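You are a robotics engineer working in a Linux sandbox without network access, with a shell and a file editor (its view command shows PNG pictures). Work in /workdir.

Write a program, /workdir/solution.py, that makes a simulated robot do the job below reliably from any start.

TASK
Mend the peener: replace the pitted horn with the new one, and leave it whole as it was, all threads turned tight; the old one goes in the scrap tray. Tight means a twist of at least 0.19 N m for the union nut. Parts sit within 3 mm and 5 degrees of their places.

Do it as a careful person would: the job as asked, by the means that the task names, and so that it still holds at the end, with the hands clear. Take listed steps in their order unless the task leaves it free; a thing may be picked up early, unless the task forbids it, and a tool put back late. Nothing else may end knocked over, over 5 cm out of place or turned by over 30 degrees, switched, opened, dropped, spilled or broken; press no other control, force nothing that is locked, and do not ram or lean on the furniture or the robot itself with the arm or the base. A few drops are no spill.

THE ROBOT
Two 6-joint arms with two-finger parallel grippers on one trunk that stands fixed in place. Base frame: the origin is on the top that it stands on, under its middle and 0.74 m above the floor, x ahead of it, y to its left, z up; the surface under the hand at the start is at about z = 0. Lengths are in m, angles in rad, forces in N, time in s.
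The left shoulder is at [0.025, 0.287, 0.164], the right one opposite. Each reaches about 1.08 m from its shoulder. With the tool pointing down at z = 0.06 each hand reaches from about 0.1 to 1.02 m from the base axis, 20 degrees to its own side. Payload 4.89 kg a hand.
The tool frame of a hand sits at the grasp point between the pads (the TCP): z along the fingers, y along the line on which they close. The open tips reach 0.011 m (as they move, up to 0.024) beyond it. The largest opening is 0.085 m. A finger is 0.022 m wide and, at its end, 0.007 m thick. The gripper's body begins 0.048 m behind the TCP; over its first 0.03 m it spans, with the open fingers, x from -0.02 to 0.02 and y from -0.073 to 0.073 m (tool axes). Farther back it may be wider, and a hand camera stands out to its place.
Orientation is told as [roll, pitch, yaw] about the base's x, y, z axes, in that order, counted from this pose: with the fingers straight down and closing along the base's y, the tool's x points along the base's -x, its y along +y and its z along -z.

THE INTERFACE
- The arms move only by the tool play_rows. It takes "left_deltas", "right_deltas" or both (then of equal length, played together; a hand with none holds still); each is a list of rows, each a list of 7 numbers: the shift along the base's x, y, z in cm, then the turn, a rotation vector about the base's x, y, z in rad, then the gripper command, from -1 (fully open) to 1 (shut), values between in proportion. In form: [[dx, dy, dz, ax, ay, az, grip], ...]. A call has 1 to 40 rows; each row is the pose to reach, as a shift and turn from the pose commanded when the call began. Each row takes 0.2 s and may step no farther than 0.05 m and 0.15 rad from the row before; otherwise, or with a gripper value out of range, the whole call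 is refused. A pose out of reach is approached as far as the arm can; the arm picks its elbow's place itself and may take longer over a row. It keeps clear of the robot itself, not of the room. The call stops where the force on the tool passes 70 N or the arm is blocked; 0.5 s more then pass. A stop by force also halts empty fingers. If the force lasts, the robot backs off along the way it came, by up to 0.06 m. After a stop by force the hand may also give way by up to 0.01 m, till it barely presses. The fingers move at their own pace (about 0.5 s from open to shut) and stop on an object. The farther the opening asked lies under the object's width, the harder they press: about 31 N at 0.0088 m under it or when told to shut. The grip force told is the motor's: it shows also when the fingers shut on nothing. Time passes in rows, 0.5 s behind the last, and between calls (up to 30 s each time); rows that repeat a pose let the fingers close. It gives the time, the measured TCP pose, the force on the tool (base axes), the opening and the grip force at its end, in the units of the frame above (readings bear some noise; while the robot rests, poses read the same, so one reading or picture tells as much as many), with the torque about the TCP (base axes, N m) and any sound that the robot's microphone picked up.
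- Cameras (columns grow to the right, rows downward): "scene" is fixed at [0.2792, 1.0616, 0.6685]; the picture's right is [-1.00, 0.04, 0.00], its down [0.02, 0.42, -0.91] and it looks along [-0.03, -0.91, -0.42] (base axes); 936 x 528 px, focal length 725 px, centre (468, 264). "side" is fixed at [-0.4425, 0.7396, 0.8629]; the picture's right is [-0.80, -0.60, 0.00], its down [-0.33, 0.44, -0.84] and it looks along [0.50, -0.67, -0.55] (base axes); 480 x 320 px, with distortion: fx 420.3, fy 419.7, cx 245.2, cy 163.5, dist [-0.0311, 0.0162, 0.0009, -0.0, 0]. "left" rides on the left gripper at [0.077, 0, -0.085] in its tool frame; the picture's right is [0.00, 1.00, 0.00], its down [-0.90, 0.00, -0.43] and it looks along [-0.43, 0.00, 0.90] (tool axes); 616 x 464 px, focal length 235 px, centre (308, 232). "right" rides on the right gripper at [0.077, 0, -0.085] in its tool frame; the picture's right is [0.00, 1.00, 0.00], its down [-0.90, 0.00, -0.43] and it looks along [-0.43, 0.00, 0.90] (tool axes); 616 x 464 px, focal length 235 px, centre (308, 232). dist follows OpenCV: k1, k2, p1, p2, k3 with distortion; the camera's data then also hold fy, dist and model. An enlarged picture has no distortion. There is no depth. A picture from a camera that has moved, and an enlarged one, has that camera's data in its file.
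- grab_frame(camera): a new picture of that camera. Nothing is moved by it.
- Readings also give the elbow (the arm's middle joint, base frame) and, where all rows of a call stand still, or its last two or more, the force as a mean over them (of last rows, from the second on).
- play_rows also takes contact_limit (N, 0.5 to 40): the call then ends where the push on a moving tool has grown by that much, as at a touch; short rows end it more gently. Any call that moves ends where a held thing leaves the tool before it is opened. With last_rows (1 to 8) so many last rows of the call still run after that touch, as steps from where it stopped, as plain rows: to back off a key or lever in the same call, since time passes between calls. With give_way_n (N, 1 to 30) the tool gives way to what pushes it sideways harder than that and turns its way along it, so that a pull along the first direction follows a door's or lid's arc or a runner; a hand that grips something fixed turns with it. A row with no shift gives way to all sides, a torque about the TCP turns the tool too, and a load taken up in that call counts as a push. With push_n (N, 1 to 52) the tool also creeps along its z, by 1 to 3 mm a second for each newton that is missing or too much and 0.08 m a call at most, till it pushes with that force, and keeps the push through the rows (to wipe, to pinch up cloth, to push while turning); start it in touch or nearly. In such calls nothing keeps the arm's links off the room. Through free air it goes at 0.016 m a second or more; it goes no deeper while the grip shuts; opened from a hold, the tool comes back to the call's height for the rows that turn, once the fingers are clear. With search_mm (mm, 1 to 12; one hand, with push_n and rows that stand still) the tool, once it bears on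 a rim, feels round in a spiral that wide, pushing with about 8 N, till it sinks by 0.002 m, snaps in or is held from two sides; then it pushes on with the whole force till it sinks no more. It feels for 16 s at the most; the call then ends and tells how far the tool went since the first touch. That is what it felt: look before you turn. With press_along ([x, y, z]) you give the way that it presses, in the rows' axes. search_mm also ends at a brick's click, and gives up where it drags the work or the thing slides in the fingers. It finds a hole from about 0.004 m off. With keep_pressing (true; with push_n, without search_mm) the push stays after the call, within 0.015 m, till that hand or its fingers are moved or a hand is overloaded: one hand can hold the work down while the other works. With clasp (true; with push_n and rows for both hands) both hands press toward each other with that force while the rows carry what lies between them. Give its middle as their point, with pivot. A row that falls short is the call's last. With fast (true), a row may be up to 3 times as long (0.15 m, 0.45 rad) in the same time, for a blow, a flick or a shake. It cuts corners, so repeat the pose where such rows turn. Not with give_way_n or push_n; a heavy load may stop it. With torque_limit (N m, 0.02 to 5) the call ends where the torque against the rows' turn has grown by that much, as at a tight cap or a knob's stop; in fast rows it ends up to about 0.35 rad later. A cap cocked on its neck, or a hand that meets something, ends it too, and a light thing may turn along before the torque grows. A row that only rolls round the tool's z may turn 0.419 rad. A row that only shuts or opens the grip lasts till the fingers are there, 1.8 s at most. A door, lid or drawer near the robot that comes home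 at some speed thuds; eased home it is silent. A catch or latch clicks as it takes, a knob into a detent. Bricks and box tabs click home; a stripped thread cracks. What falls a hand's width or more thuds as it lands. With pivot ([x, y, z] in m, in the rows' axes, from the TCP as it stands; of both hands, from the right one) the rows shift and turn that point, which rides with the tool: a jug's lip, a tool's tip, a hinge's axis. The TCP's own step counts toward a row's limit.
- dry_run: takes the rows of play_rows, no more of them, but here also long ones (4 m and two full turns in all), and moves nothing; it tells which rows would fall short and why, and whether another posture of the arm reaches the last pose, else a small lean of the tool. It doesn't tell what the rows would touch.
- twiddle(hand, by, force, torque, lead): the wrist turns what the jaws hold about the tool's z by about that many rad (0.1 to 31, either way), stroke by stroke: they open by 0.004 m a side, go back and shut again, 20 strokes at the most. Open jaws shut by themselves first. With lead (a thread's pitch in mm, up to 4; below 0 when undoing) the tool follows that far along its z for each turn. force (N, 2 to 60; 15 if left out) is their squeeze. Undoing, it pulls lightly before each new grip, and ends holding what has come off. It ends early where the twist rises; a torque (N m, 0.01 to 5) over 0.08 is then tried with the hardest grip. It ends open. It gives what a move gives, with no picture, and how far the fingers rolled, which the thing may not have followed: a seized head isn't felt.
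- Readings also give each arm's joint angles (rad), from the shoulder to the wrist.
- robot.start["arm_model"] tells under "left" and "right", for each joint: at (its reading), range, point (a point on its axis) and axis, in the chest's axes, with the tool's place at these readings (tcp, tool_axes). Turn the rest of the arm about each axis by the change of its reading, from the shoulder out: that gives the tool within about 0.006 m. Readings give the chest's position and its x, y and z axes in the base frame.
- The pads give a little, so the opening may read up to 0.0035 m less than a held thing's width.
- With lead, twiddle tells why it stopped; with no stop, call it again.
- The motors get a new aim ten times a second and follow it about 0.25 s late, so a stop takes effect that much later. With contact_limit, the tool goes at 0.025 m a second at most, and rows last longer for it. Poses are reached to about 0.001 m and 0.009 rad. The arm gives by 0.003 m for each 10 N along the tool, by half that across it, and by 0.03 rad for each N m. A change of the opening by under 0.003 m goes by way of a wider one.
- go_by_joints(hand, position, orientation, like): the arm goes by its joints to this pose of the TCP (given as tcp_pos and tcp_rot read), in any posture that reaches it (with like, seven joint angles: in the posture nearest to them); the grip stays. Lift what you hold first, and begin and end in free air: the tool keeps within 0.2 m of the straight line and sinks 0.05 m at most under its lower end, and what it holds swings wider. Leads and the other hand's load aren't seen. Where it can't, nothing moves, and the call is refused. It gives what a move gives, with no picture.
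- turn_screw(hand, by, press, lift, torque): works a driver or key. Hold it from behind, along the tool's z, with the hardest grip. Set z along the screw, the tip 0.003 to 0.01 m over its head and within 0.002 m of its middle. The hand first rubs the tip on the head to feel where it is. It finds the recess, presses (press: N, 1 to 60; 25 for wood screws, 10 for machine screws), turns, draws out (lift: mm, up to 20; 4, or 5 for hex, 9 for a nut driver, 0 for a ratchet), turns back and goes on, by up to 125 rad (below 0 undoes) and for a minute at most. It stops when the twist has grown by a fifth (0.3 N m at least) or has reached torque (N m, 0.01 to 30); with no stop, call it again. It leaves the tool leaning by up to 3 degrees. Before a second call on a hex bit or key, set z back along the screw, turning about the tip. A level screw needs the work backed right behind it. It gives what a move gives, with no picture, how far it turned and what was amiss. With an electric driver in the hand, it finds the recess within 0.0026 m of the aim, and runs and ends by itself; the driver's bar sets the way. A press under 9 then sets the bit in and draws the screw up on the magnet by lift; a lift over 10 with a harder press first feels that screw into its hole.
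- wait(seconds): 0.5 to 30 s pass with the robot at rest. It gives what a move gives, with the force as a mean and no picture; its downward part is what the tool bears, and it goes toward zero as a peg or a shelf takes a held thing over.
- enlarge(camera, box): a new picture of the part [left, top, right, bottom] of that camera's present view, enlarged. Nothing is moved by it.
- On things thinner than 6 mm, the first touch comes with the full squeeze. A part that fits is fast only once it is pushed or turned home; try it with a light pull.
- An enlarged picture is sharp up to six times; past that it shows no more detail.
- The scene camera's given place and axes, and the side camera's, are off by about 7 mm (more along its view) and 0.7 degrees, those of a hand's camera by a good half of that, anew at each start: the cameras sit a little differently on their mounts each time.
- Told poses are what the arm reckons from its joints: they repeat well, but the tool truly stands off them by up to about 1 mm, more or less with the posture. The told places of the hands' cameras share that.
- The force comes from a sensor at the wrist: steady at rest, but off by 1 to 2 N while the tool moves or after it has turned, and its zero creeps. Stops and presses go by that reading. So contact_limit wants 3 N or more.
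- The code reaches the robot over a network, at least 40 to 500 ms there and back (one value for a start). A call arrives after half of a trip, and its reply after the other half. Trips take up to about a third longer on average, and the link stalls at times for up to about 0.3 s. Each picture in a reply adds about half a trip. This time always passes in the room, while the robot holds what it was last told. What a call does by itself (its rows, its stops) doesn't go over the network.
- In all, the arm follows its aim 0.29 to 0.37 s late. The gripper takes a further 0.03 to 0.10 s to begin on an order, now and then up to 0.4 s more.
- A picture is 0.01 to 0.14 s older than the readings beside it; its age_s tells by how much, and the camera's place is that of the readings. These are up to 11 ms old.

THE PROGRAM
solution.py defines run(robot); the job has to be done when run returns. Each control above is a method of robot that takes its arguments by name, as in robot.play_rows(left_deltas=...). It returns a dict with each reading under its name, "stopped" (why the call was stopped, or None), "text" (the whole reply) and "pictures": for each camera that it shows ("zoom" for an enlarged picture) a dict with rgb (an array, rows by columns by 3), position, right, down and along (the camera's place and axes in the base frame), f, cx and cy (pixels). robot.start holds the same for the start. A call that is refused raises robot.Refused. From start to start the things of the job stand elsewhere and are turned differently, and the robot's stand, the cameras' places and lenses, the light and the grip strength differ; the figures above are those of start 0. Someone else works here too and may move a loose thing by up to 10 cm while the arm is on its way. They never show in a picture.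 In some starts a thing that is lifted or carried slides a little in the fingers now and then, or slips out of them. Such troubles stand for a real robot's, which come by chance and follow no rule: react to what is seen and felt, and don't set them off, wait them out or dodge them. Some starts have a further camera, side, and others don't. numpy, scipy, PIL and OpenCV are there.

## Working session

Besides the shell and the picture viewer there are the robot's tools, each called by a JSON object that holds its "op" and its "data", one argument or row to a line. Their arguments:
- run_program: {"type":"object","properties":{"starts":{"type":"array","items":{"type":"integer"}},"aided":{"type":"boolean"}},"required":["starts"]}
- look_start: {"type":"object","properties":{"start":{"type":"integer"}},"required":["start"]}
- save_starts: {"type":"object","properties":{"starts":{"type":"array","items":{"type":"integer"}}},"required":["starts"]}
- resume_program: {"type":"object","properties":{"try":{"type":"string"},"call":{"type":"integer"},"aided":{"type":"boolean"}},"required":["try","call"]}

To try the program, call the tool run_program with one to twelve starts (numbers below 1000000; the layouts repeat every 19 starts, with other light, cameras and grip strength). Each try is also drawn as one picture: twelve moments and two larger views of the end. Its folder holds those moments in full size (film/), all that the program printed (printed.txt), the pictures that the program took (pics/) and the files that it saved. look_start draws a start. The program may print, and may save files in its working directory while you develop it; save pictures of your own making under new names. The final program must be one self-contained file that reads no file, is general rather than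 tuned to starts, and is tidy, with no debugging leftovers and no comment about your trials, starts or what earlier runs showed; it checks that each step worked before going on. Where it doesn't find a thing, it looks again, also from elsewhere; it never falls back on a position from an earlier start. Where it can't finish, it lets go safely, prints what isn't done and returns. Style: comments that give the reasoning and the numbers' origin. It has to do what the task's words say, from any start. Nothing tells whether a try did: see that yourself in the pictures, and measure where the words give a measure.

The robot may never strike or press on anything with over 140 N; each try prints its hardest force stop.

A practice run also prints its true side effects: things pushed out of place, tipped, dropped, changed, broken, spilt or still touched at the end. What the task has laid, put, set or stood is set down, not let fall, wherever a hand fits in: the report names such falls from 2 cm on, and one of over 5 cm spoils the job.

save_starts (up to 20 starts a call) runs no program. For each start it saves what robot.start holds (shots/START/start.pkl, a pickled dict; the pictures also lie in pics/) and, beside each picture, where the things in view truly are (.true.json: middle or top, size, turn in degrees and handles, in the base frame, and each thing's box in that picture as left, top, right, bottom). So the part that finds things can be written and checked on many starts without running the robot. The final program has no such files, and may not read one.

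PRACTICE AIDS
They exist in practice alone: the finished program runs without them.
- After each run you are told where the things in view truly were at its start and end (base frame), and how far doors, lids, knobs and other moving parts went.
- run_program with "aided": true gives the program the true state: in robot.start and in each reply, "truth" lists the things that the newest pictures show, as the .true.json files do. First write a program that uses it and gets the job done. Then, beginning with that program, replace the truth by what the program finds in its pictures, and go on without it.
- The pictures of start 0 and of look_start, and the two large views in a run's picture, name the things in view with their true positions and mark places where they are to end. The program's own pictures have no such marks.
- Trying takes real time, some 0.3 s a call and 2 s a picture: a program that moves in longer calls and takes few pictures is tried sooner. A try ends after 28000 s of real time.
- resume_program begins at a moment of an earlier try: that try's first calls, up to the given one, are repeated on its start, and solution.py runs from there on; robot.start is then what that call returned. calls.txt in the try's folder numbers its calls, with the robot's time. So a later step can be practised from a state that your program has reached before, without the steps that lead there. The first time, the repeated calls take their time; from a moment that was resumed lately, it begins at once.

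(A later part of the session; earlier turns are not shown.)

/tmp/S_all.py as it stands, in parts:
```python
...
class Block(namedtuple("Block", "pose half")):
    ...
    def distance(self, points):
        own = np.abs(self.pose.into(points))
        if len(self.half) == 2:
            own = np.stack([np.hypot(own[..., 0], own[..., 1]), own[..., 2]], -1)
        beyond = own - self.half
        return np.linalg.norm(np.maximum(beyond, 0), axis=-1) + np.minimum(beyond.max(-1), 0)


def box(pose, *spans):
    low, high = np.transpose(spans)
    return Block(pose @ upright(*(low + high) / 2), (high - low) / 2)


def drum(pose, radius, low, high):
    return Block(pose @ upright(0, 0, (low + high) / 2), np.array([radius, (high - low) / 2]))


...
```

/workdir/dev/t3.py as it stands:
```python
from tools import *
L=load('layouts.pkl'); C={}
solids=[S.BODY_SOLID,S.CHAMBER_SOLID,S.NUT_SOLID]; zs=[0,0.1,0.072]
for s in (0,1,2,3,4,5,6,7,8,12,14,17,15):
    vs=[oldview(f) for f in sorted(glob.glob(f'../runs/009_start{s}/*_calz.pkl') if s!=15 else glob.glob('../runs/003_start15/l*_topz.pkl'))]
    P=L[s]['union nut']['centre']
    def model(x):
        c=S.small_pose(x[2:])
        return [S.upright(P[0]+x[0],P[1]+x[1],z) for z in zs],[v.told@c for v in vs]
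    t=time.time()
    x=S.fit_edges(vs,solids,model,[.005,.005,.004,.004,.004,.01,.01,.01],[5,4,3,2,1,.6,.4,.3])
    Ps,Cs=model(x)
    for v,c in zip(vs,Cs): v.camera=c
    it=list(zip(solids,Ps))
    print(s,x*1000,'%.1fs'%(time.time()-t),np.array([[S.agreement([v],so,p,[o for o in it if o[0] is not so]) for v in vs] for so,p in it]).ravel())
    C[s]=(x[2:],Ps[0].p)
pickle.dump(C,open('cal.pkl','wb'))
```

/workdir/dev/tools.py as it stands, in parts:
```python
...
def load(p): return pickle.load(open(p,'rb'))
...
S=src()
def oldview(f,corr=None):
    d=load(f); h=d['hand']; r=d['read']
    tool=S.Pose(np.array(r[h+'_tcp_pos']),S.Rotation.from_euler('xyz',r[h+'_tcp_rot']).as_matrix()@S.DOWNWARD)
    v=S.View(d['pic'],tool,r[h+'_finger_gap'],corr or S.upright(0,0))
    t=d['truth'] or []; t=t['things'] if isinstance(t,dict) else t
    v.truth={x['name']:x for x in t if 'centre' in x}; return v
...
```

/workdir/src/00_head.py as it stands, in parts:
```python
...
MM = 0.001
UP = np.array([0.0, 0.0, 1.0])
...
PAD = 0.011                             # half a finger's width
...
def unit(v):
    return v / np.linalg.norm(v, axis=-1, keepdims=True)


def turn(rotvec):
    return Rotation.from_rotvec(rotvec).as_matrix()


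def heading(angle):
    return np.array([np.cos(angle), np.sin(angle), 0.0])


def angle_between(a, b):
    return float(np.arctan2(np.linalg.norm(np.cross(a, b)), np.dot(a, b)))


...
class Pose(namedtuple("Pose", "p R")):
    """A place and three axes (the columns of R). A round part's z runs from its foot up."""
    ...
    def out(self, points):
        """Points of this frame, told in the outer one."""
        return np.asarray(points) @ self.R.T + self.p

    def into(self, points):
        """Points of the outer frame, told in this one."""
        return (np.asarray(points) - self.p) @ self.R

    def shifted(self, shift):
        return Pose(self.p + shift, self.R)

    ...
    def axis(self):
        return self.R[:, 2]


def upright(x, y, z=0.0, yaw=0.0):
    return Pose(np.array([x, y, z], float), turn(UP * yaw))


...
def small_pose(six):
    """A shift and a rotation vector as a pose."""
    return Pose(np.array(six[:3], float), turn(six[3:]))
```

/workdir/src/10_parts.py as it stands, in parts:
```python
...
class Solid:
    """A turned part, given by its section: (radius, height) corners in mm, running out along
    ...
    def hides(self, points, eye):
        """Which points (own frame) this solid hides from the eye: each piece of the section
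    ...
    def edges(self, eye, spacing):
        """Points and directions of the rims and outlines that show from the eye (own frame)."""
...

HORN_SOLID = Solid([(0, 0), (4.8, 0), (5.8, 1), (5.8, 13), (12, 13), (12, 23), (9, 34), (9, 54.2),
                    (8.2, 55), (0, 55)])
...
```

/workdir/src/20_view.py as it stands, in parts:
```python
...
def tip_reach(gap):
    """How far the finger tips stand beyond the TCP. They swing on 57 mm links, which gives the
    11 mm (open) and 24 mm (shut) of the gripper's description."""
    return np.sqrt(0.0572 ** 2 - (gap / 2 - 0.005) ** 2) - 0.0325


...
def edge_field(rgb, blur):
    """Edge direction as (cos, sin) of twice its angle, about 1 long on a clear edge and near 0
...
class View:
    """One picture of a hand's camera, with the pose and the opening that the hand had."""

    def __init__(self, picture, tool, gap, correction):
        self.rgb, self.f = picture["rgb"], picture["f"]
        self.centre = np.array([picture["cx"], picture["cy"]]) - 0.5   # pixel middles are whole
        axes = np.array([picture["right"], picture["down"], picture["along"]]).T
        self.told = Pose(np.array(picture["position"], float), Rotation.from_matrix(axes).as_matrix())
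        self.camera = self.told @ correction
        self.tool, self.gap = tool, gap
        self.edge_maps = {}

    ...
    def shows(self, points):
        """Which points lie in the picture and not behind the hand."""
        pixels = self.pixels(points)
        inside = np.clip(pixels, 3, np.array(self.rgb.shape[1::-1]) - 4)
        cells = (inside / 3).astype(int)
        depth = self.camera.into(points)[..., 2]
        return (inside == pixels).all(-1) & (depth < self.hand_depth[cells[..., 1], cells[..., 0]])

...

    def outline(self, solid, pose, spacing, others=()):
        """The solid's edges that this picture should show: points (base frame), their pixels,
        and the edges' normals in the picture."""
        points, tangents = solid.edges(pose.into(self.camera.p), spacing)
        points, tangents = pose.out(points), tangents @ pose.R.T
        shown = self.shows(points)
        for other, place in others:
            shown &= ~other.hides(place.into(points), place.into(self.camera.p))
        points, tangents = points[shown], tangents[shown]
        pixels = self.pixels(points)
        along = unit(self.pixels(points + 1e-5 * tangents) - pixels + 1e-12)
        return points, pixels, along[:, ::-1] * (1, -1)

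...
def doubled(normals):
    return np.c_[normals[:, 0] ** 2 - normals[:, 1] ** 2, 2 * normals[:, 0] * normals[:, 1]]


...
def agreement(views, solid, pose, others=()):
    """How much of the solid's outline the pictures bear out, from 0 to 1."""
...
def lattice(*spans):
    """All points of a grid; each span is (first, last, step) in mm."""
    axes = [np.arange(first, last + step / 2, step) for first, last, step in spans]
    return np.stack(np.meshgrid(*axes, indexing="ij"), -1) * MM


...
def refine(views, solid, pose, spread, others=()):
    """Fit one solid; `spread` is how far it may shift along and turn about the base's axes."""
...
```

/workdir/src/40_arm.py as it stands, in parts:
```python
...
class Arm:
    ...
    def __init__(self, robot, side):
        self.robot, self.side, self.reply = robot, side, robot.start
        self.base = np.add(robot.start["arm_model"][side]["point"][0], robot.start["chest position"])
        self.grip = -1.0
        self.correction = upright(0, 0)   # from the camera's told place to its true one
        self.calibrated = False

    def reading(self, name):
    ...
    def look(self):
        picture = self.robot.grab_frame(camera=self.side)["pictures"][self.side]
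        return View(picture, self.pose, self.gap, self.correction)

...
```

View /workdir/v/a.jpg

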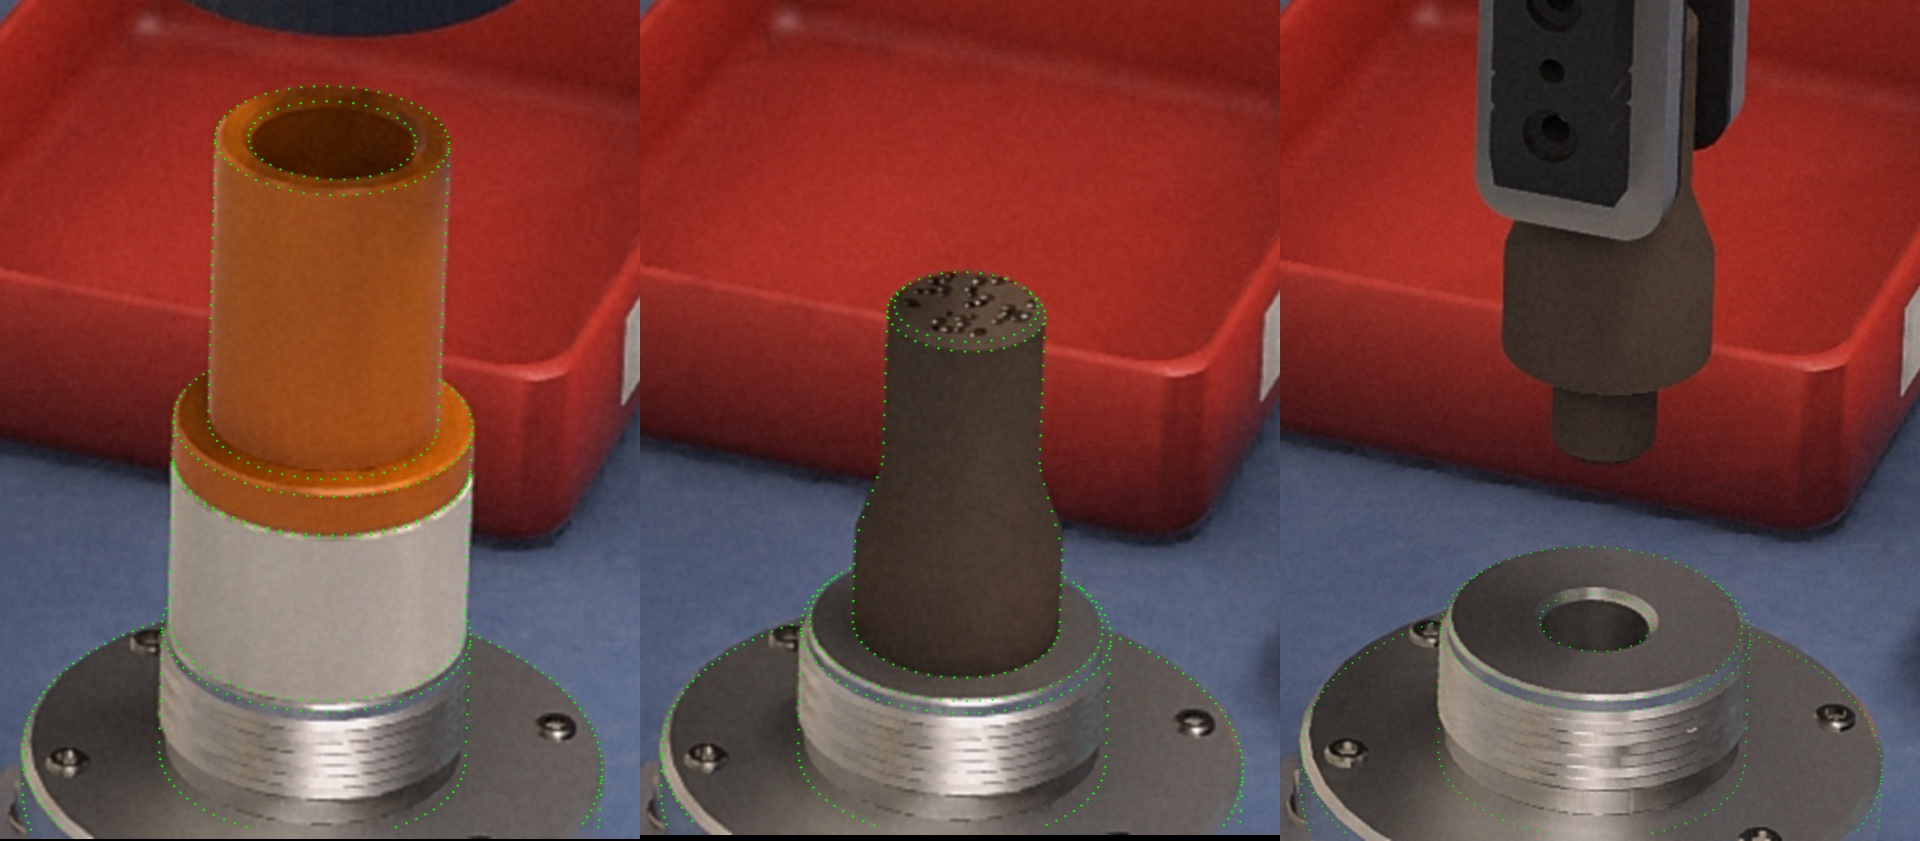

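```bash
cd /workdir && python3 - <<'E'
s=open('src/10_parts.py').read()
a=s.index('HORN_SOLID')
s=s[:a].rstrip()+'''

    def skin(self):
        """Points all over the outside: a ring on each outward piece of the section."""
        middles = ((self.starts + self.ends) / 2)[self.normals[:, 0] > -0.5]
        return np.concatenate([middles @ [heading(a), UP] for a in circle(16)])

    def blocks(self, pose):
        return [drum(pose, max(start[0], end[0]), start[1], end[1] + MM)
                for start, end in zip(self.starts, self.ends) if end[1] - start[1] > 3 * MM]

    def middle(self, pose):
        return pose.out(UP * self.height / 2)

    def heights(self, pose):
        """Its lowest and its highest z in that pose."""
        along, across = self.section[:, 1] * pose.axis[2], self.section[:, 0] * np.hypot(*pose.axis[:2])
        return pose.p[2] + (along - across).min(), pose.p[2] + (along + across).max()

    def resting(self, x, y, floor, tilt=0.0, bearing=0.0):
        """Its pose with the middle over (x, y), the top tilted toward `bearing`, touching the floor."""
        pose = Pose(np.array([x, y, 0.0]), turn(UP * bearing) @ turn([0, tilt, 0])) @ upright(0, 0, -self.height / 2)
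        return pose.shifted(UP * (floor - self.heights(pose)[0]))


class Part:
    """A part of the peener. The sizes (mm) are measured in enlarged pictures and with the fingers.

    width: where it is gripped; hold: how near to its foot the fingers may come;
    seat: the height of its foot over the bench when it is put on; clear: the same when it is
    just free of the parts under it; lie: its tilt in degrees when it lies on its side;
    warmth: the range of its colour, as View.warmth tells it."""

    def __init__(self, name, section, width, hold, seat, clear, lie, warmth):
        self.name, self.solid, self.lie, self.warmth = name, Solid(section), np.radians(lie), warmth
        self.width, self.hold, self.seat, self.clear = width * MM, hold * MM, seat * MM, clear * MM
        self.opening = self.width + 14 * MM

    def grips(self):
        """Ways to hold it, as (price, its pose in the tool's frame). From the top is best. A tool
        that leans against its axis gets round obstacles, and can turn it from lying to standing;
        the finger's corner then passes the axis by less than the horn's radius, to miss the floor."""
        tip = tip_reach(self.width)
        styles = [(0, PAD, 0.0), (0, 7 * MM, 0.3), (15, PAD, 0.2)]
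        styles += [(lean, 8.5 * MM, 0.25) for lean in (30, 45, 55, 65, 78, 93, 125)]
        for lean, past, price in styles:
            sin, cos = np.sin(np.radians(lean)) + 1e-9, np.cos(np.radians(lean))
            point = (PAD * abs(cos) + tip * sin - past) * np.array([-cos, 0, sin])
            to_edge = min((PAD - point[0]) / sin, (tip - point[2]) / cos if cos > 0 else np.inf)
            foot = point + (to_edge + self.hold) * np.array([sin, 0, cos])
            grip = Pose(foot, turn([0, np.pi + np.radians(lean), 0]))
            yield price, grip
            if price:
                yield price, upright(0, 0, 0, np.pi) @ grip   # the camera on the other side


HORN_SECTION = [(0, 0), (4.8, 0), (5.8, 1), (5.8, 13), (12, 13), (12, 23), (9, 34), (9, 54.2), (8.2, 55), (0, 55)]
OLD_HORN = Part("pitted horn", HORN_SECTION, width=18, hold=35.5, seat=65, clear=78, lie=95.5, warmth=(0.4, 1.2))
NEW_HORN = Part("new horn", HORN_SECTION, width=18, hold=35.5, seat=65, clear=78, lie=95.5, warmth=(-0.2, 0.45))
SLEEVE = Part("guide sleeve", [(12.5, 0), (17.2, 0), (17.2, 21.3), (12.5, 21.2), (12.5, 0)],
              width=34.4, hold=8.5, seat=78, clear=120, lie=90, warmth=(0.05, 0.7))
CHAMBER = Part("shot chamber", [(9.5, 0), (17.2, 0), (17.2, 5.2), (13.25, 6), (13.25, 41.4), (9.5, 41), (9.5, 0)],
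               width=26.5, hold=15, seat=100, clear=120, lie=96, warmth=(0.7, 9))
NUT = Part("union nut", [(18.5, 0), (23.4, 0), (23.4, 35), (22.4, 39), (13.75, 38.5), (13.75, 34), (18.5, 34), (18.5, 0)],
           width=46.6, hold=9, seat=78, clear=142, lie=90, warmth=(-0.4, 0.6))
BODY = Solid([(0, 12), (29, 12), (29, 54), (34, 54), (34, 59.2), (33.2, 60), (17, 60), (17, 66), (17.9, 66),
              (17.9, 76), (16.4, 78), (7.3, 78), (6.3, 77), (6.3, 64), (0, 64)])
PITCH = 1.5 * MM      # of the nut's thread, the only one in the peener
NUT_TIGHT = 72 * MM   # the height of the nut's foot when it is screwed down


'''
open('src/10_parts.py','w').write(s)
s=open('src/00_head.py').read()
s=s.replace('''def angle_between''','''def circle(count):
    return np.arange(count) * 2 * np.pi / count


def angle_between''').replace('''        return self.R[:, 2]
''','''        return self.R[:, 2]

    @property
    def tilt(self):
        return angle_between(self.axis, UP)
''')
open('src/00_head.py','w').write(s)
s=open('src/20_view.py').read()
s=s.replace("def __init__(self, picture, tool, gap, correction):","def __init__(self, picture, tool, gap, correction, cast):").replace("self.tool, self.gap = tool, gap","self.tool, self.gap, self.cast = tool, gap, cast")
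s=s.replace('''    def outline(''','''    def warmth(self, points):
        """log(red / blue) at these points, less that of the blue bench: free of light and colour
        cast, it is 0 on the bench, 0.28 on steel, 0.42 on cream paint and over 1 on red and orange."""
        colours = np.log(self.colours(points) + 4.0)
        return colours[..., 0] - colours[..., 2] - self.cast

    def outline(''')
open('src/20_view.py','w').write(s)
s=open('src/40_arm.py').read()
s=s.replace("self.gap, self.correction)","self.gap, self.correction, self.cast)").replace('''        self.calibrated = False
''','''        self.cast = 0.0                   # the bench's log(red / blue) in this camera
        self.calibrated = False
''')
open('src/40_arm.py','w').write(s)
s=open('dev/tools.py').read().replace("corr or S.upright(0,0))","corr or S.upright(0,0),0.0)"); open('dev/tools.py','w').write(s)
E
cat > src/30_scene.py <<'E'
# --------------------------------------------------------------------------- the bench

CELL = 1.5   # mm; about what one pixel covers in a picture of the whole bench
BENCH = lattice((-120, 690, CELL), (-600, 600, CELL), (0, 0, 1))[:, :, 0]
TRAY_FLOOR = 0.004


def steady_warmth(views, z):
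    """A map of the least warmth that any picture shows at height z. Of what stands higher or
    lower, each picture draws another shadow, so mostly the things of that height remain."""
    grid = BENCH + UP * z
    warmth = np.min([np.where(view.shows(grid), view.warmth(grid), np.inf) for view in views], 0)
    return np.where(np.isfinite(warmth), warmth, np.nan)


def find_rectangle(mask, inner, outer, yaws):
    """Where the mask fills an inner rectangle and spares the rest of an outer one, or None.
    Each is (x from, x to, half its width) in mm."""
    reach = CELL * np.ceil(np.hypot(max(-outer[0], outer[1]), outer[2]) / CELL)
    cells = lattice((-reach, reach, CELL), (-reach, reach, CELL), (0, 0, 1))[:, :, 0] / MM
    best, found = 0.55, None
    for yaw in np.radians(yaws):
        x, y, _ = np.moveaxis(cells @ turn(UP * yaw), -1, 0)
        core, whole = ((low <= x) & (x <= high) & (np.abs(y) <= half) for low, high, half in (inner, outer))
        rim = whole & ~core
        scores = cv2.filter2D(mask.astype(np.float32), -1, core / core.sum() - rim / rim.sum())
        if scores.max() > best:
            best, found = scores.max(), upright(*BENCH.reshape(-1, 3)[scores.argmax()], yaw)
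    return found


def likely_poses(views, solid, tilt, floor, count=4):
    """Where the solid may rest at this tilt. The pictures are redrawn from straight above at the
    height of its top (or, lying, of its axis); there its edges agree and add up."""
    standing = abs(np.cos(tilt)) > 0.9
    model = solid.resting(0, 0, floor, tilt)
    level = solid.heights(model)[1] if standing else solid.middle(model)[2]
    grid = BENCH + UP * level
    shown = [view.shows(grid)[..., None] for view in views]
    field = sum(edge_field(view.colours(grid), 0.7) * seen for view, seen in zip(views, shown))
    field = (field / np.sqrt(np.maximum(sum(shown), 1))).astype(np.float32)
    bearings, scores = circle(1 if standing else 30), []
    for bearing in bearings:
        model = solid.resting(0, 0, floor, tilt, bearing)
        points, tangents = solid.edges(model.into([0.01, 0, 10]), 0.5 * MM)
        points, tangents = model.out(points), unit((tangents @ model.R.T)[:, :2] + 1e-9)
        near = (points[:, 2] > level - 2 * MM) | (not standing)
        kernel = np.zeros((45, 45, 2), np.float32)
        cells = np.round(points[near, :2] / (CELL * MM)).astype(int) + 22
        # The map's rows run along x and its columns along y.
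        np.add.at(kernel, tuple(cells.T), doubled(tangents[near] * (1, -1)) / near.sum())
        scores.append(sum(cv2.filter2D(field[..., i], -1, kernel[..., i]) for i in (0, 1)))
    best = np.max(scores, 0)
    peaks = np.argwhere(best == ndimage.maximum_filter(best, 21))
    peaks = peaks[np.argsort(-best[tuple(peaks.T)])[:count]]
    return [solid.resting(*BENCH[i, j, :2], floor, tilt, bearings[np.argmax([score[i, j] for score in scores])])
            for i, j in peaks]


def part_warmth(views, solid, pose, others):
    """The typical warmth of what shows of a solid."""
    skin, values = solid.skin(), [0.0]
    for view in views:
        points = pose.out(skin)
        shown = view.shows(points)
        for other, place in [(solid, pose)] + list(others):
            shown &= ~other.hides(place.into(points), place.into(view.camera.p))
        values.extend(view.warmth(points[None])[0][shown])
    return np.median(values)


class Scene:
    """What has been seen of the bench. A part is listed while it rests at a known place."""

    def __init__(self):
        self.peener = self.tray = self.stand = self.leaflet = None
        self.parts = {}
        self.bare = None   # a map of how far each spot lies within bare bench

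    def seat(self, part):
        return upright(*self.peener.p[:2], part.seat)

    def on_peener(self, pose):
        return np.linalg.norm((pose.p - self.peener.p)[:2]) < 0.02 and pose.p[2] > 0.05

    def seated(self, part, pose):
        """Well inside the task's 3 mm and 5 degrees. The nut may be screwed down any way."""
        off = pose.p - self.seat(part).p
        return np.hypot(*off[:2]) < 2 * MM and off[2] < 2 * MM and pose.p[2] > 0.05 and pose.tilt < np.radians(3.5)

    def solids(self, without=None):
        return [(BODY, self.peener)] + [(part.solid, pose) for part, pose in self.parts.items() if part is not without]

    def stack(self):
        return [(solid, pose) for solid, pose in self.solids() if solid is BODY or self.on_peener(pose)]

    def shift_peener(self, shift):
        self.parts.update({part: pose.shifted(shift) for part, pose in self.parts.items() if self.on_peener(pose)})
        self.peener = self.peener.shifted(shift)

    def blocks(self, without=None):
        """All that the arm must keep clear of; the sizes (m) are measured in the pictures."""
        origin, wide = upright(0, 0), (-2, 2)
        mast = Pose(UP * 0.1, turn([0, -0.235, 0]))
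        blocks = [box(origin, wide, wide, (-1, 0)),
                  box(origin, wide, (-2, -0.62), wide),   # a wall may stand just beyond the right arm
                  drum(upright(0.06, 0.42), 0.085, 0, 0.23), drum(upright(0.06, -0.42), 0.085, 0, 0.23),
                  drum(origin, 0.05, 0, 0.085), drum(origin, 0.072, 0.085, 0.104), drum(mast, 0.016, 0, 1)]
        if self.peener is None:
            return blocks + [box(origin, (0.15, 1), wide, (0, 0.27))]   # the leaflet is the tallest thing
        blocks.append(box(self.peener, (-0.056, 0.056), (-0.056, 0.056), (0, 0.012)))
        for solid, pose in self.solids(without):
            blocks += solid.blocks(pose)
        if self.leaflet is None:
            blocks.append(box(origin, (self.peener.p[0] + 0.16, 1), wide, (0, 0.27)))
        else:
            # Its face slopes back from the foot at 58 degrees; the wall is behind its easel.
            face = self.leaflet @ Pose(np.zeros(3), turn([0, np.radians(32), 0]))
            blocks += [box(face, (-0.005, 0.2), (-0.215, 0.215), (-0.1, 0.32)),
                       box(origin, (self.leaflet.p[0] + 0.24, 2), wide, wide)]
        if self.stand is not None:
            blocks.append(box(self.stand, (-0.032, 0.032), (-0.058, 0.058), (0, 0.014)))
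            blocks += [drum(self.stand @ upright(0, y), 0.012, 0, 0.029) for y in (-0.029, 0.029)]
        if self.tray is not None:
            x, y = np.array([-0.055, 0.055]), np.array([-0.065, 0.065])
            blocks.append(box(self.tray, x, y, (0, TRAY_FLOOR)))
            blocks += [box(self.tray, sorted((edge, 0.85 * edge)), y, (0, 0.028)) for edge in x]
            blocks += [box(self.tray, x, sorted((edge, 0.87 * edge)), (0, 0.028)) for edge in y]
        return blocks

    def find_peener(self, views):
        """The whole peener is known by the orange chamber that stands out of its nut."""
        def likeness(pose):
            nut = [(NUT.solid, upright(*pose.p[:2], NUT_TIGHT))]
            orange = part_warmth(views, CHAMBER.solid, pose, nut) > CHAMBER.warmth[0]
            return orange * agreement(views, CHAMBER.solid, pose, nut)

        chamber = max(likely_poses(views, CHAMBER.solid, 0, CHAMBER.seat, 8), key=likeness)
        note("peener", chamber.p, likeness(chamber))  #DEV
        if likeness(chamber) > 0.15:
            x, y = chamber.p[:2]
            self.peener = upright(x, y)
            self.parts = {part: self.seat(part) for part in (OLD_HORN, SLEEVE, CHAMBER)}
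            self.parts[NUT] = upright(x, y, NUT_TIGHT)

    def find_tray(self, views):
        """The red tray, 110 by 130 mm at its rim."""
        return find_rectangle(steady_warmth(views, 0.028) > 0.8, (-55, 55, 65), (-65, 65, 75), range(-90, 90, 5))

    def take_in(self, views):
        """Find the bare bench and the large things on it."""
        ground, raised = steady_warmth(views, 0), steady_warmth(views, 0.013)
        self.bare = ndimage.distance_transform_edt(cv2.medianBlur(np.uint8(ground < 0.18), 5)) * CELL * MM
        self.tray = self.find_tray(views)
        self.leaflet = find_rectangle(ground > 0.27, (0, 20, 210), (-20, 20, 240), range(-40, 41, 2))
        self.stand = find_rectangle((raised > 0.33) & (raised < 0.8), (-31, 31, 57), (-41, 41, 67), range(-90, 90, 3))
        near = np.linalg.norm(BENCH - self.peener.p, axis=-1) < 0.1
        plate = find_rectangle((raised > 0.15) & near, (-56, 56, 56), (-66, 66, 66), range(-45, 45, 5))
        if plate is not None:
            self.peener = Pose(self.peener.p, plate.R)
        note("things", *[(k, t and (t.p[:2], round(np.degrees(np.arctan2(t.R[1, 0], t.R[0, 0]))))) for k, t in dict(tray=self.tray, leaflet=self.leaflet, stand=self.stand, plate=plate).items()])  #DEV

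    def candidates(self, views, part):
        """Poses in which the pictures may show a part loose on the bench, the likeliest first.
        It may also rest on the peener's plate or on the horn stand, both about 13 mm high."""
        others, rated = self.solids(part), []
        for tilt, floor in itertools.product((0, part.lie, np.pi), (0, 0.013)):
            for pose in likely_poses(views, part.solid, tilt, floor, 6):
                middle = part.solid.middle(pose)
                if min(block.distance(middle) for block in self.blocks(part)) > 3 * MM:
                    pose = refine(views, part.solid, pose, (0.002, 0.002, 0.002, 0, 0, 0.1), others)
                    off_colour = np.abs(np.subtract(part.warmth, part_warmth(views, part.solid, pose, others))).sum() - np.ptp(part.warmth)
                    rated.append((agreement(views, part.solid, pose, others) - off_colour, pose))
        rated.sort(key=lambda pair: -pair[0])
        for mark, pose in rated[:5]: note("  candidate", part.name, round(mark, 2), tell(part, pose))  #DEV
        return [pose for mark, pose in rated if mark > 0.12]

    def free_spots(self, part, count):
        """Spots near the peener with bare bench round them and room for the fingers."""
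        spots, bare = BENCH[::10, ::10].reshape(-1, 3), self.bare[::10, ::10].ravel()
        room = np.min([block.distance(spots + UP * 0.01) for block in self.blocks(part)[1:]] + [bare], 0)
        prices = np.linalg.norm(spots - self.peener.p, axis=1) + 8 * np.maximum(0.07 - room, 0)
        # Close to the mast and to the arms' bases the hand is cramped.
        for base, radius in (((0, 0, 0), 0.16), ((0.06, 0.42, 0), 0.32), ((0.06, -0.42, 0), 0.2)):
            prices += 3 * np.maximum(radius - np.linalg.norm(spots - base, axis=1), 0)
        prices += np.where(room > 0.04, 3 * np.maximum(0.09 - spots[:, 0], 0), np.inf)
        chosen = []
        while len(chosen) < count and np.isfinite(prices.min()):
            chosen.append((prices.min(), spots[prices.argmin()]))
            prices[np.linalg.norm(spots - chosen[-1][1], axis=1) < 0.05] = np.inf
        return chosen


E
cat > src/99_dev.py <<'E'
#DEVFILE
import os, pickle, time, traceback
np.set_printoptions(precision=4, suppress=True, linewidth=250, legacy='1.25')
LOG = []
def note(*a):
    if LOG: print(*a, file=LOG[0], flush=True)
    else: print(*a)
def tell(part, pose):
    return 'mid %s foot %.4f tilt %.1f bearing %.0f' % (part.solid.middle(pose), pose.p[2], np.degrees(pose.tilt), np.degrees(np.arctan2(pose.axis[1], pose.axis[0])))
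E
cat > dev/t5.py <<'E'
from tools import *
L=load('layouts.pkl'); C=load('cal.pkl')
for s in [int(a) for a in sys.argv[1:]] or (0,1,2,3,4,6,7,8,12,14,17):
    vs=[oldview(f,S.small_pose(C[s][0])) for f in sorted(glob.glob(f'../runs/009_start{s}/*_over.pkl'))]
    c=np.median(vs[0].warmth(S.BENCH)[vs[0].shows(S.BENCH)&(S.BENCH[...,0]<.35)])
    for v in vs: v.cast=c
    print('=====',s,{k:(t['centre'],t['yaw']) for k,t in L[s].items() if k in('horn','horn stand','leaflet')})
    sc=S.Scene(); t=time.time(); sc.find_peener(vs); t1=time.time(); sc.take_in(vs); t2=time.time(); sc.candidates(vs,S.NEW_HORN); print('time %.1f %.1f %.1f'%(t1-t,t2-t1,time.time()-t2))
E
cd dev; sed -i 's/S.BODY_SOLID,S.CHAMBER_SOLID,S.NUT_SOLID/S.BODY,S.CHAMBER.solid,S.NUT.solid/' t3.py; python3 t3.py >/dev/null; python3 t5.py
```

```text
===== 0 {'horn': ([0.083, -0.033, 0.028], -90.0), 'leaflet': ([0.452, 0.005, 0.133], -89.0), 'horn stand': ([0.235, 0.2, 0.015], -90.0)}
peener [0.174 0.    0.1  ] 0.48301783190510544
things ('tray', (array([ 0.2445, -0.219 ]), 0)) ('leaflet', (array([0.357, 0.   ]), 2)) ('stand', (array([0.234, 0.201]), 0)) ('plate', (array([ 0.171, -0.003]), 0))
  candidate new horn 0.49 mid [ 0.0818 -0.0334  0.0264] foot -0.0011 tilt 0.0 bearing 0
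  candidate new horn 0.15 mid [0.2141 0.0212 0.0423] foot 0.0698 tilt 180.0 bearing -0
  candidate new horn 0.15 mid [0.2357 0.2248 0.043 ] foot 0.0705 tilt 180.0 bearing -0
  candidate new horn 0.15 mid [ 0.0838 -0.0298  0.0262] foot 0.0537 tilt 180.0 bearing -0
  candidate new horn 0.14 mid [0.2482 0.1555 0.0209] foot 0.0235 tilt 95.5 bearing 180
time 0.3 3.0 3.9
===== 1 {'horn': ([0.096, -0.204, 0.011], 177.0), 'leaflet': ([0.429, -0.06, 0.133], -83.0), 'horn stand': ([0.185, 0.15, 0.015], -90.0)}
peener [ 0.1245 -0.0495  0.1   ] 0.5492077932686592
things ('tray', (array([ 0.1965, -0.267 ]), 0)) ('leaflet', (array([ 0.336 , -0.0765]), 8)) ('stand', (array([0.186 , 0.1515]), 0)) ('plate', (array([ 0.1245, -0.045 ]), 0))
  candidate new horn 0.23 mid [0.1679 0.1232 0.021 ] foot 0.0236 tilt 95.5 bearing 0
  candidate new horn 0.17 mid [0.1931 0.1811 0.0429] foot 0.0704 tilt 180.0 bearing 0
  candidate new horn 0.17 mid [ 0.5073 -0.3212  0.0406] foot 0.0681 tilt 180.0 bearing -0
  candidate new horn 0.15 mid [ 0.1733 -0.0208  0.0389] foot 0.0664 tilt 180.0 bearing 0
  candidate new horn 0.13 mid [0.1858 0.1134 0.0382] foot 0.0657 tilt 180.0 bearing 0
time 0.3 2.9 3.8
===== 2 {'horn': ([0.264, 0.177, 0.011], 61.0), 'leaflet': ([0.505, -0.042, 0.133], -87.0), 'horn stand': ([0.183, 0.267, 0.015], -125.0)}
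peener [0.225 0.051 0.1  ] 0.5342359303888421
things ('tray', (array([ 0.294, -0.171]), 0)) ('leaflet', (array([ 0.411 , -0.0525]), 4)) ('stand', (array([0.183 , 0.2655]), -36)) ('plate', (array([0.222 , 0.0465]), 0))
  candidate new horn 0.16 mid [0.2649 0.0931 0.0271] foot 0.0546 tilt 180.0 bearing -0
  candidate new horn 0.15 mid [0.2626 0.0907 0.0408] foot 0.0683 tilt 180.0 bearing -0
  candidate new horn 0.15 mid [0.1769 0.0936 0.0274] foot 0.0549 tilt 180.0 bearing 0
  candidate new horn 0.15 mid [ 0.5823 -0.5366  0.0242] foot 0.0268 tilt 95.5 bearing 125
  candidate new horn 0.14 mid [ 0.5935 -0.5563  0.0112] foot 0.0138 tilt 95.5 bearing 120
time 0.3 3.0 4.1
===== 3 {'horn': ([0.338, -0.025, 0.028], 19.0), 'leaflet': ([0.536, -0.048, 0.133], -83.0), 'horn stand': ([0.335, 0.25, 0.015], -90.0)}
peener [0.273 0.051 0.1  ] 0.38442773330321045
things ('tray', (array([ 0.3435, -0.1695]), 0)) ('leaflet', (array([ 0.4425, -0.0615]), 8)) ('stand', (array([0.3315, 0.2505]), 0)) ('plate', None)
  candidate new horn 0.44 mid [ 0.3382 -0.0243  0.0271] foot -0.0004 tilt 0.0 bearing 0
  candidate new horn 0.22 mid [ 0.333  -0.0222  0.0394] foot 0.0119 tilt 0.0 bearing 0
  candidate new horn 0.21 mid [ 0.3385 -0.0272  0.0291] foot 0.0566 tilt 180.0 bearing 0
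  candidate new horn 0.14 mid [0.3094 0.0046 0.025 ] foot 0.0525 tilt 180.0 bearing -0
  candidate new horn 0.13 mid [0.324  0.2701 0.0403] foot 0.0678 tilt 180.0 bearing -0
time 0.3 3.0 3.8
===== 4 {'horn': ([0.293, 0.273, 0.028], 102.0), 'leaflet': ([0.442, 0.117, 0.133], -86.0), 'horn stand': ([0.235, 0.35, 0.015], -90.0)}
peener [0.174  0.1515 0.1   ] 0.5568149490225482
things ('tray', (array([ 0.246 , -0.0705]), 0)) ('leaflet', (array([0.348, 0.117]), 4)) ('stand', (array([0.2355, 0.348 ]), 0)) ('plate', (array([0.1725, 0.147 ]), 0))
  candidate new horn 0.49 mid [0.2929 0.275  0.0267] foot -0.0008 tilt 0.0 bearing 0
  candidate new horn 0.47 mid [0.2926 0.274  0.028 ] foot 0.0005 tilt 0.0 bearing 0
  candidate new horn 0.25 mid [0.2168 0.3099 0.0223] foot 0.0249 tilt 95.5 bearing 2
  candidate new horn 0.2 mid [0.251  0.367  0.0202] foot 0.0228 tilt 95.5 bearing 179
  candidate new horn 0.17 mid [ 0.0778 -0.0189  0.0228] foot 0.0254 tilt 95.5 bearing 2
time 0.3 2.9 4.1
===== 6 {'horn': ([0.353, 0.129, 0.028], 45.0), 'leaflet': ([0.51, 0.112, 0.133], -82.0), 'horn stand': ([0.285, 0.25, 0.015], -90.0)}
peener [0.225 0.051 0.1  ] 0.5297209977838848
things ('tray', (array([ 0.294 , -0.1695]), 0)) ('leaflet', (array([0.4155, 0.108 ]), 8)) ('stand', (array([0.285 , 0.2505]), 0)) ('plate', (array([0.222, 0.048]), 0))
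  candidate new horn 0.5 mid [0.3527 0.1312 0.0267] foot -0.0008 tilt 0.0 bearing 0
  candidate new horn 0.39 mid [0.3501 0.1285 0.0319] foot 0.0044 tilt 0.0 bearing 0
  candidate new horn 0.2 mid [0.354  0.1279 0.0288] foot 0.0563 tilt 180.0 bearing -0
  candidate new horn 0.2 mid [0.2582 0.0661 0.0411] foot 0.0686 tilt 180.0 bearing 0
  candidate new horn 0.19 mid [0.261  0.0678 0.041 ] foot 0.0135 tilt 0.0 bearing 0
time 0.3 3.1 4.5
===== 7 {'horn': ([0.197, 0.283, 0.012], 53.0), 'leaflet': ([0.615, 0.059, 0.133], -87.0), 'horn stand': ([0.317, 0.295, 0.015], -79.0)}
peener [0.324 0.048 0.1  ] 0.4948407151108164
things ('tray', (array([ 0.393 , -0.1725]), 0)) ('leaflet', (array([0.5205, 0.051 ]), 4)) ('stand', (array([0.3165, 0.291 ]), 9)) ('plate', (array([0.321 , 0.0435]), 0))
  candidate new horn 0.25 mid [0.1801 0.2915 0.0123] foot 0.0150 tilt 95.5 bearing 176
  candidate new horn 0.18 mid [ 0.663  -0.5145  0.0279] foot 0.0004 tilt 0.0 bearing 0
  candidate new horn 0.18 mid [ 0.6433 -0.4919  0.041 ] foot 0.0135 tilt 0.0 bearing 0
  candidate new horn 0.14 mid [0.3454 0.1063 0.041 ] foot 0.0135 tilt 0.0 bearing 0
  candidate new horn 0.13 mid [0.3003 0.2557 0.0251] foot 0.0277 tilt 95.5 bearing 14
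time 0.4 3.1 3.8
===== 8 {'horn': ([0.277, 0.19, 0.011], 98.0), 'leaflet': ([0.485, 0.004, 0.133], -88.0), 'horn stand': ([0.191, 0.177, 0.015], -81.0)}
peener [ 0.2235 -0.0495  0.1   ] 0.5582370553808896
things ('tray', (array([ 0.2925, -0.2685]), 0)) ('leaflet', (array([0.3885, 0.0045]), 2)) ('stand', (array([0.189, 0.177]), 9)) ('plate', (array([ 0.2205, -0.051 ]), 0))
  candidate new horn 0.26 mid [0.1764 0.1444 0.0239] foot 0.0266 tilt 95.5 bearing 9
  candidate new horn 0.24 mid [0.1658 0.2092 0.0241] foot 0.0267 tilt 95.5 bearing 10
  candidate new horn 0.22 mid [0.2733 0.1908 0.0129] foot 0.0155 tilt 95.5 bearing -21
  candidate new horn 0.19 mid [0.2047 0.1786 0.0241] foot 0.0267 tilt 95.5 bearing -170
  candidate new horn 0.18 mid [0.2095 0.1514 0.0219] foot 0.0245 tilt 95.5 bearing -171
time 0.3 3.1 4.3
===== 12 {'horn': ([0.267, -0.091, 0.04], 99.0), 'leaflet': ([0.551, 0.039, 0.133], -99.0), 'horn stand': ([0.335, 0.15, 0.015], -90.0)}
peener [ 0.276  -0.0495  0.1   ] 0.4252517394741477
things ('tray', (array([ 0.3465, -0.267 ]), 0)) ('leaflet', (array([0.459, 0.054]), -8)) ('stand', (array([0.333 , 0.1515]), 0)) ('plate', (array([ 0.273 , -0.0465]), 0))
  candidate new horn 0.39 mid [ 0.2683 -0.0916  0.0391] foot 0.0116 tilt 0.0 bearing 0
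  candidate new horn 0.19 mid [ 0.6087 -0.5869  0.0404] foot 0.0129 tilt 0.0 bearing 0
  candidate new horn 0.15 mid [0.326  0.1812 0.0436] foot 0.0711 tilt 180.0 bearing 0
  candidate new horn 0.15 mid [ 0.5806 -0.5838  0.0402] foot 0.0677 tilt 180.0 bearing 0
  candidate new horn 0.14 mid [ 0.0337 -0.3328  0.0279] foot 0.0554 tilt 180.0 bearing 0
time 0.4 3.4 4.1
===== 14 {'horn': ([0.323, 0.269, 0.042], -137.0), 'leaflet': ([0.604, -0.009, 0.133], -86.0), 'horn stand': ([0.306, 0.231, 0.015], -74.0)}
peener [0.3255 0.0495 0.1   ] 0.49878897945116746
things ('tray', (array([ 0.393, -0.171]), 0)) ('leaflet', (array([ 0.5115, -0.0195]), 4)) ('stand', (array([0.306, 0.228]), 15)) ('plate', (array([0.3255, 0.045 ]), 0))
  candidate new horn 0.4 mid [0.3242 0.2677 0.0421] foot 0.0146 tilt 0.0 bearing 0
  candidate new horn 0.27 mid [0.3283 0.2748 0.0313] foot 0.0038 tilt 0.0 bearing 0
  candidate new horn 0.2 mid [0.3255 0.2709 0.0424] foot 0.0699 tilt 180.0 bearing 0
  candidate new horn 0.15 mid [0.2977 0.1768 0.0247] foot 0.0273 tilt 95.5 bearing 15
  candidate new horn 0.15 mid [0.0347 0.3337 0.0276] foot 0.0551 tilt 180.0 bearing 0
time 0.4 3.0 4.2
===== 17 {'horn': ([0.325, -0.117, 0.011], 7.0), 'leaflet': ([0.609, -0.009, 0.133], -95.0), 'horn stand': ([0.385, 0.2, 0.015], -90.0)}
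peener [0.3255 0.     0.1   ] 0.4807509678846727
things ('tray', (array([ 0.3945, -0.219 ]), 0)) ('leaflet', (array([ 0.516, -0.003]), -4)) ('stand', (array([0.3825, 0.1995]), 0)) ('plate', (array([ 0.321 , -0.0015]), 0))
  candidate new horn 0.16 mid [ 0.3542 -0.0593  0.0253] foot -0.0022 tilt 0.0 bearing 0
  candidate new horn 0.15 mid [ 0.3566 -0.0124  0.0266] foot 0.0292 tilt 95.5 bearing 76
  candidate new horn 0.14 mid [ 0.4801 -0.1667  0.0277] foot 0.0002 tilt 0.0 bearing 0
  candidate new horn 0.13 mid [0.3954 0.1552 0.0203] foot 0.0229 tilt 95.5 bearing 180
  candidate new horn 0.13 mid [0.6647 0.2131 0.0415] foot 0.0690 tilt 180.0 bearing -0
time 0.4 3.3 4.5
```

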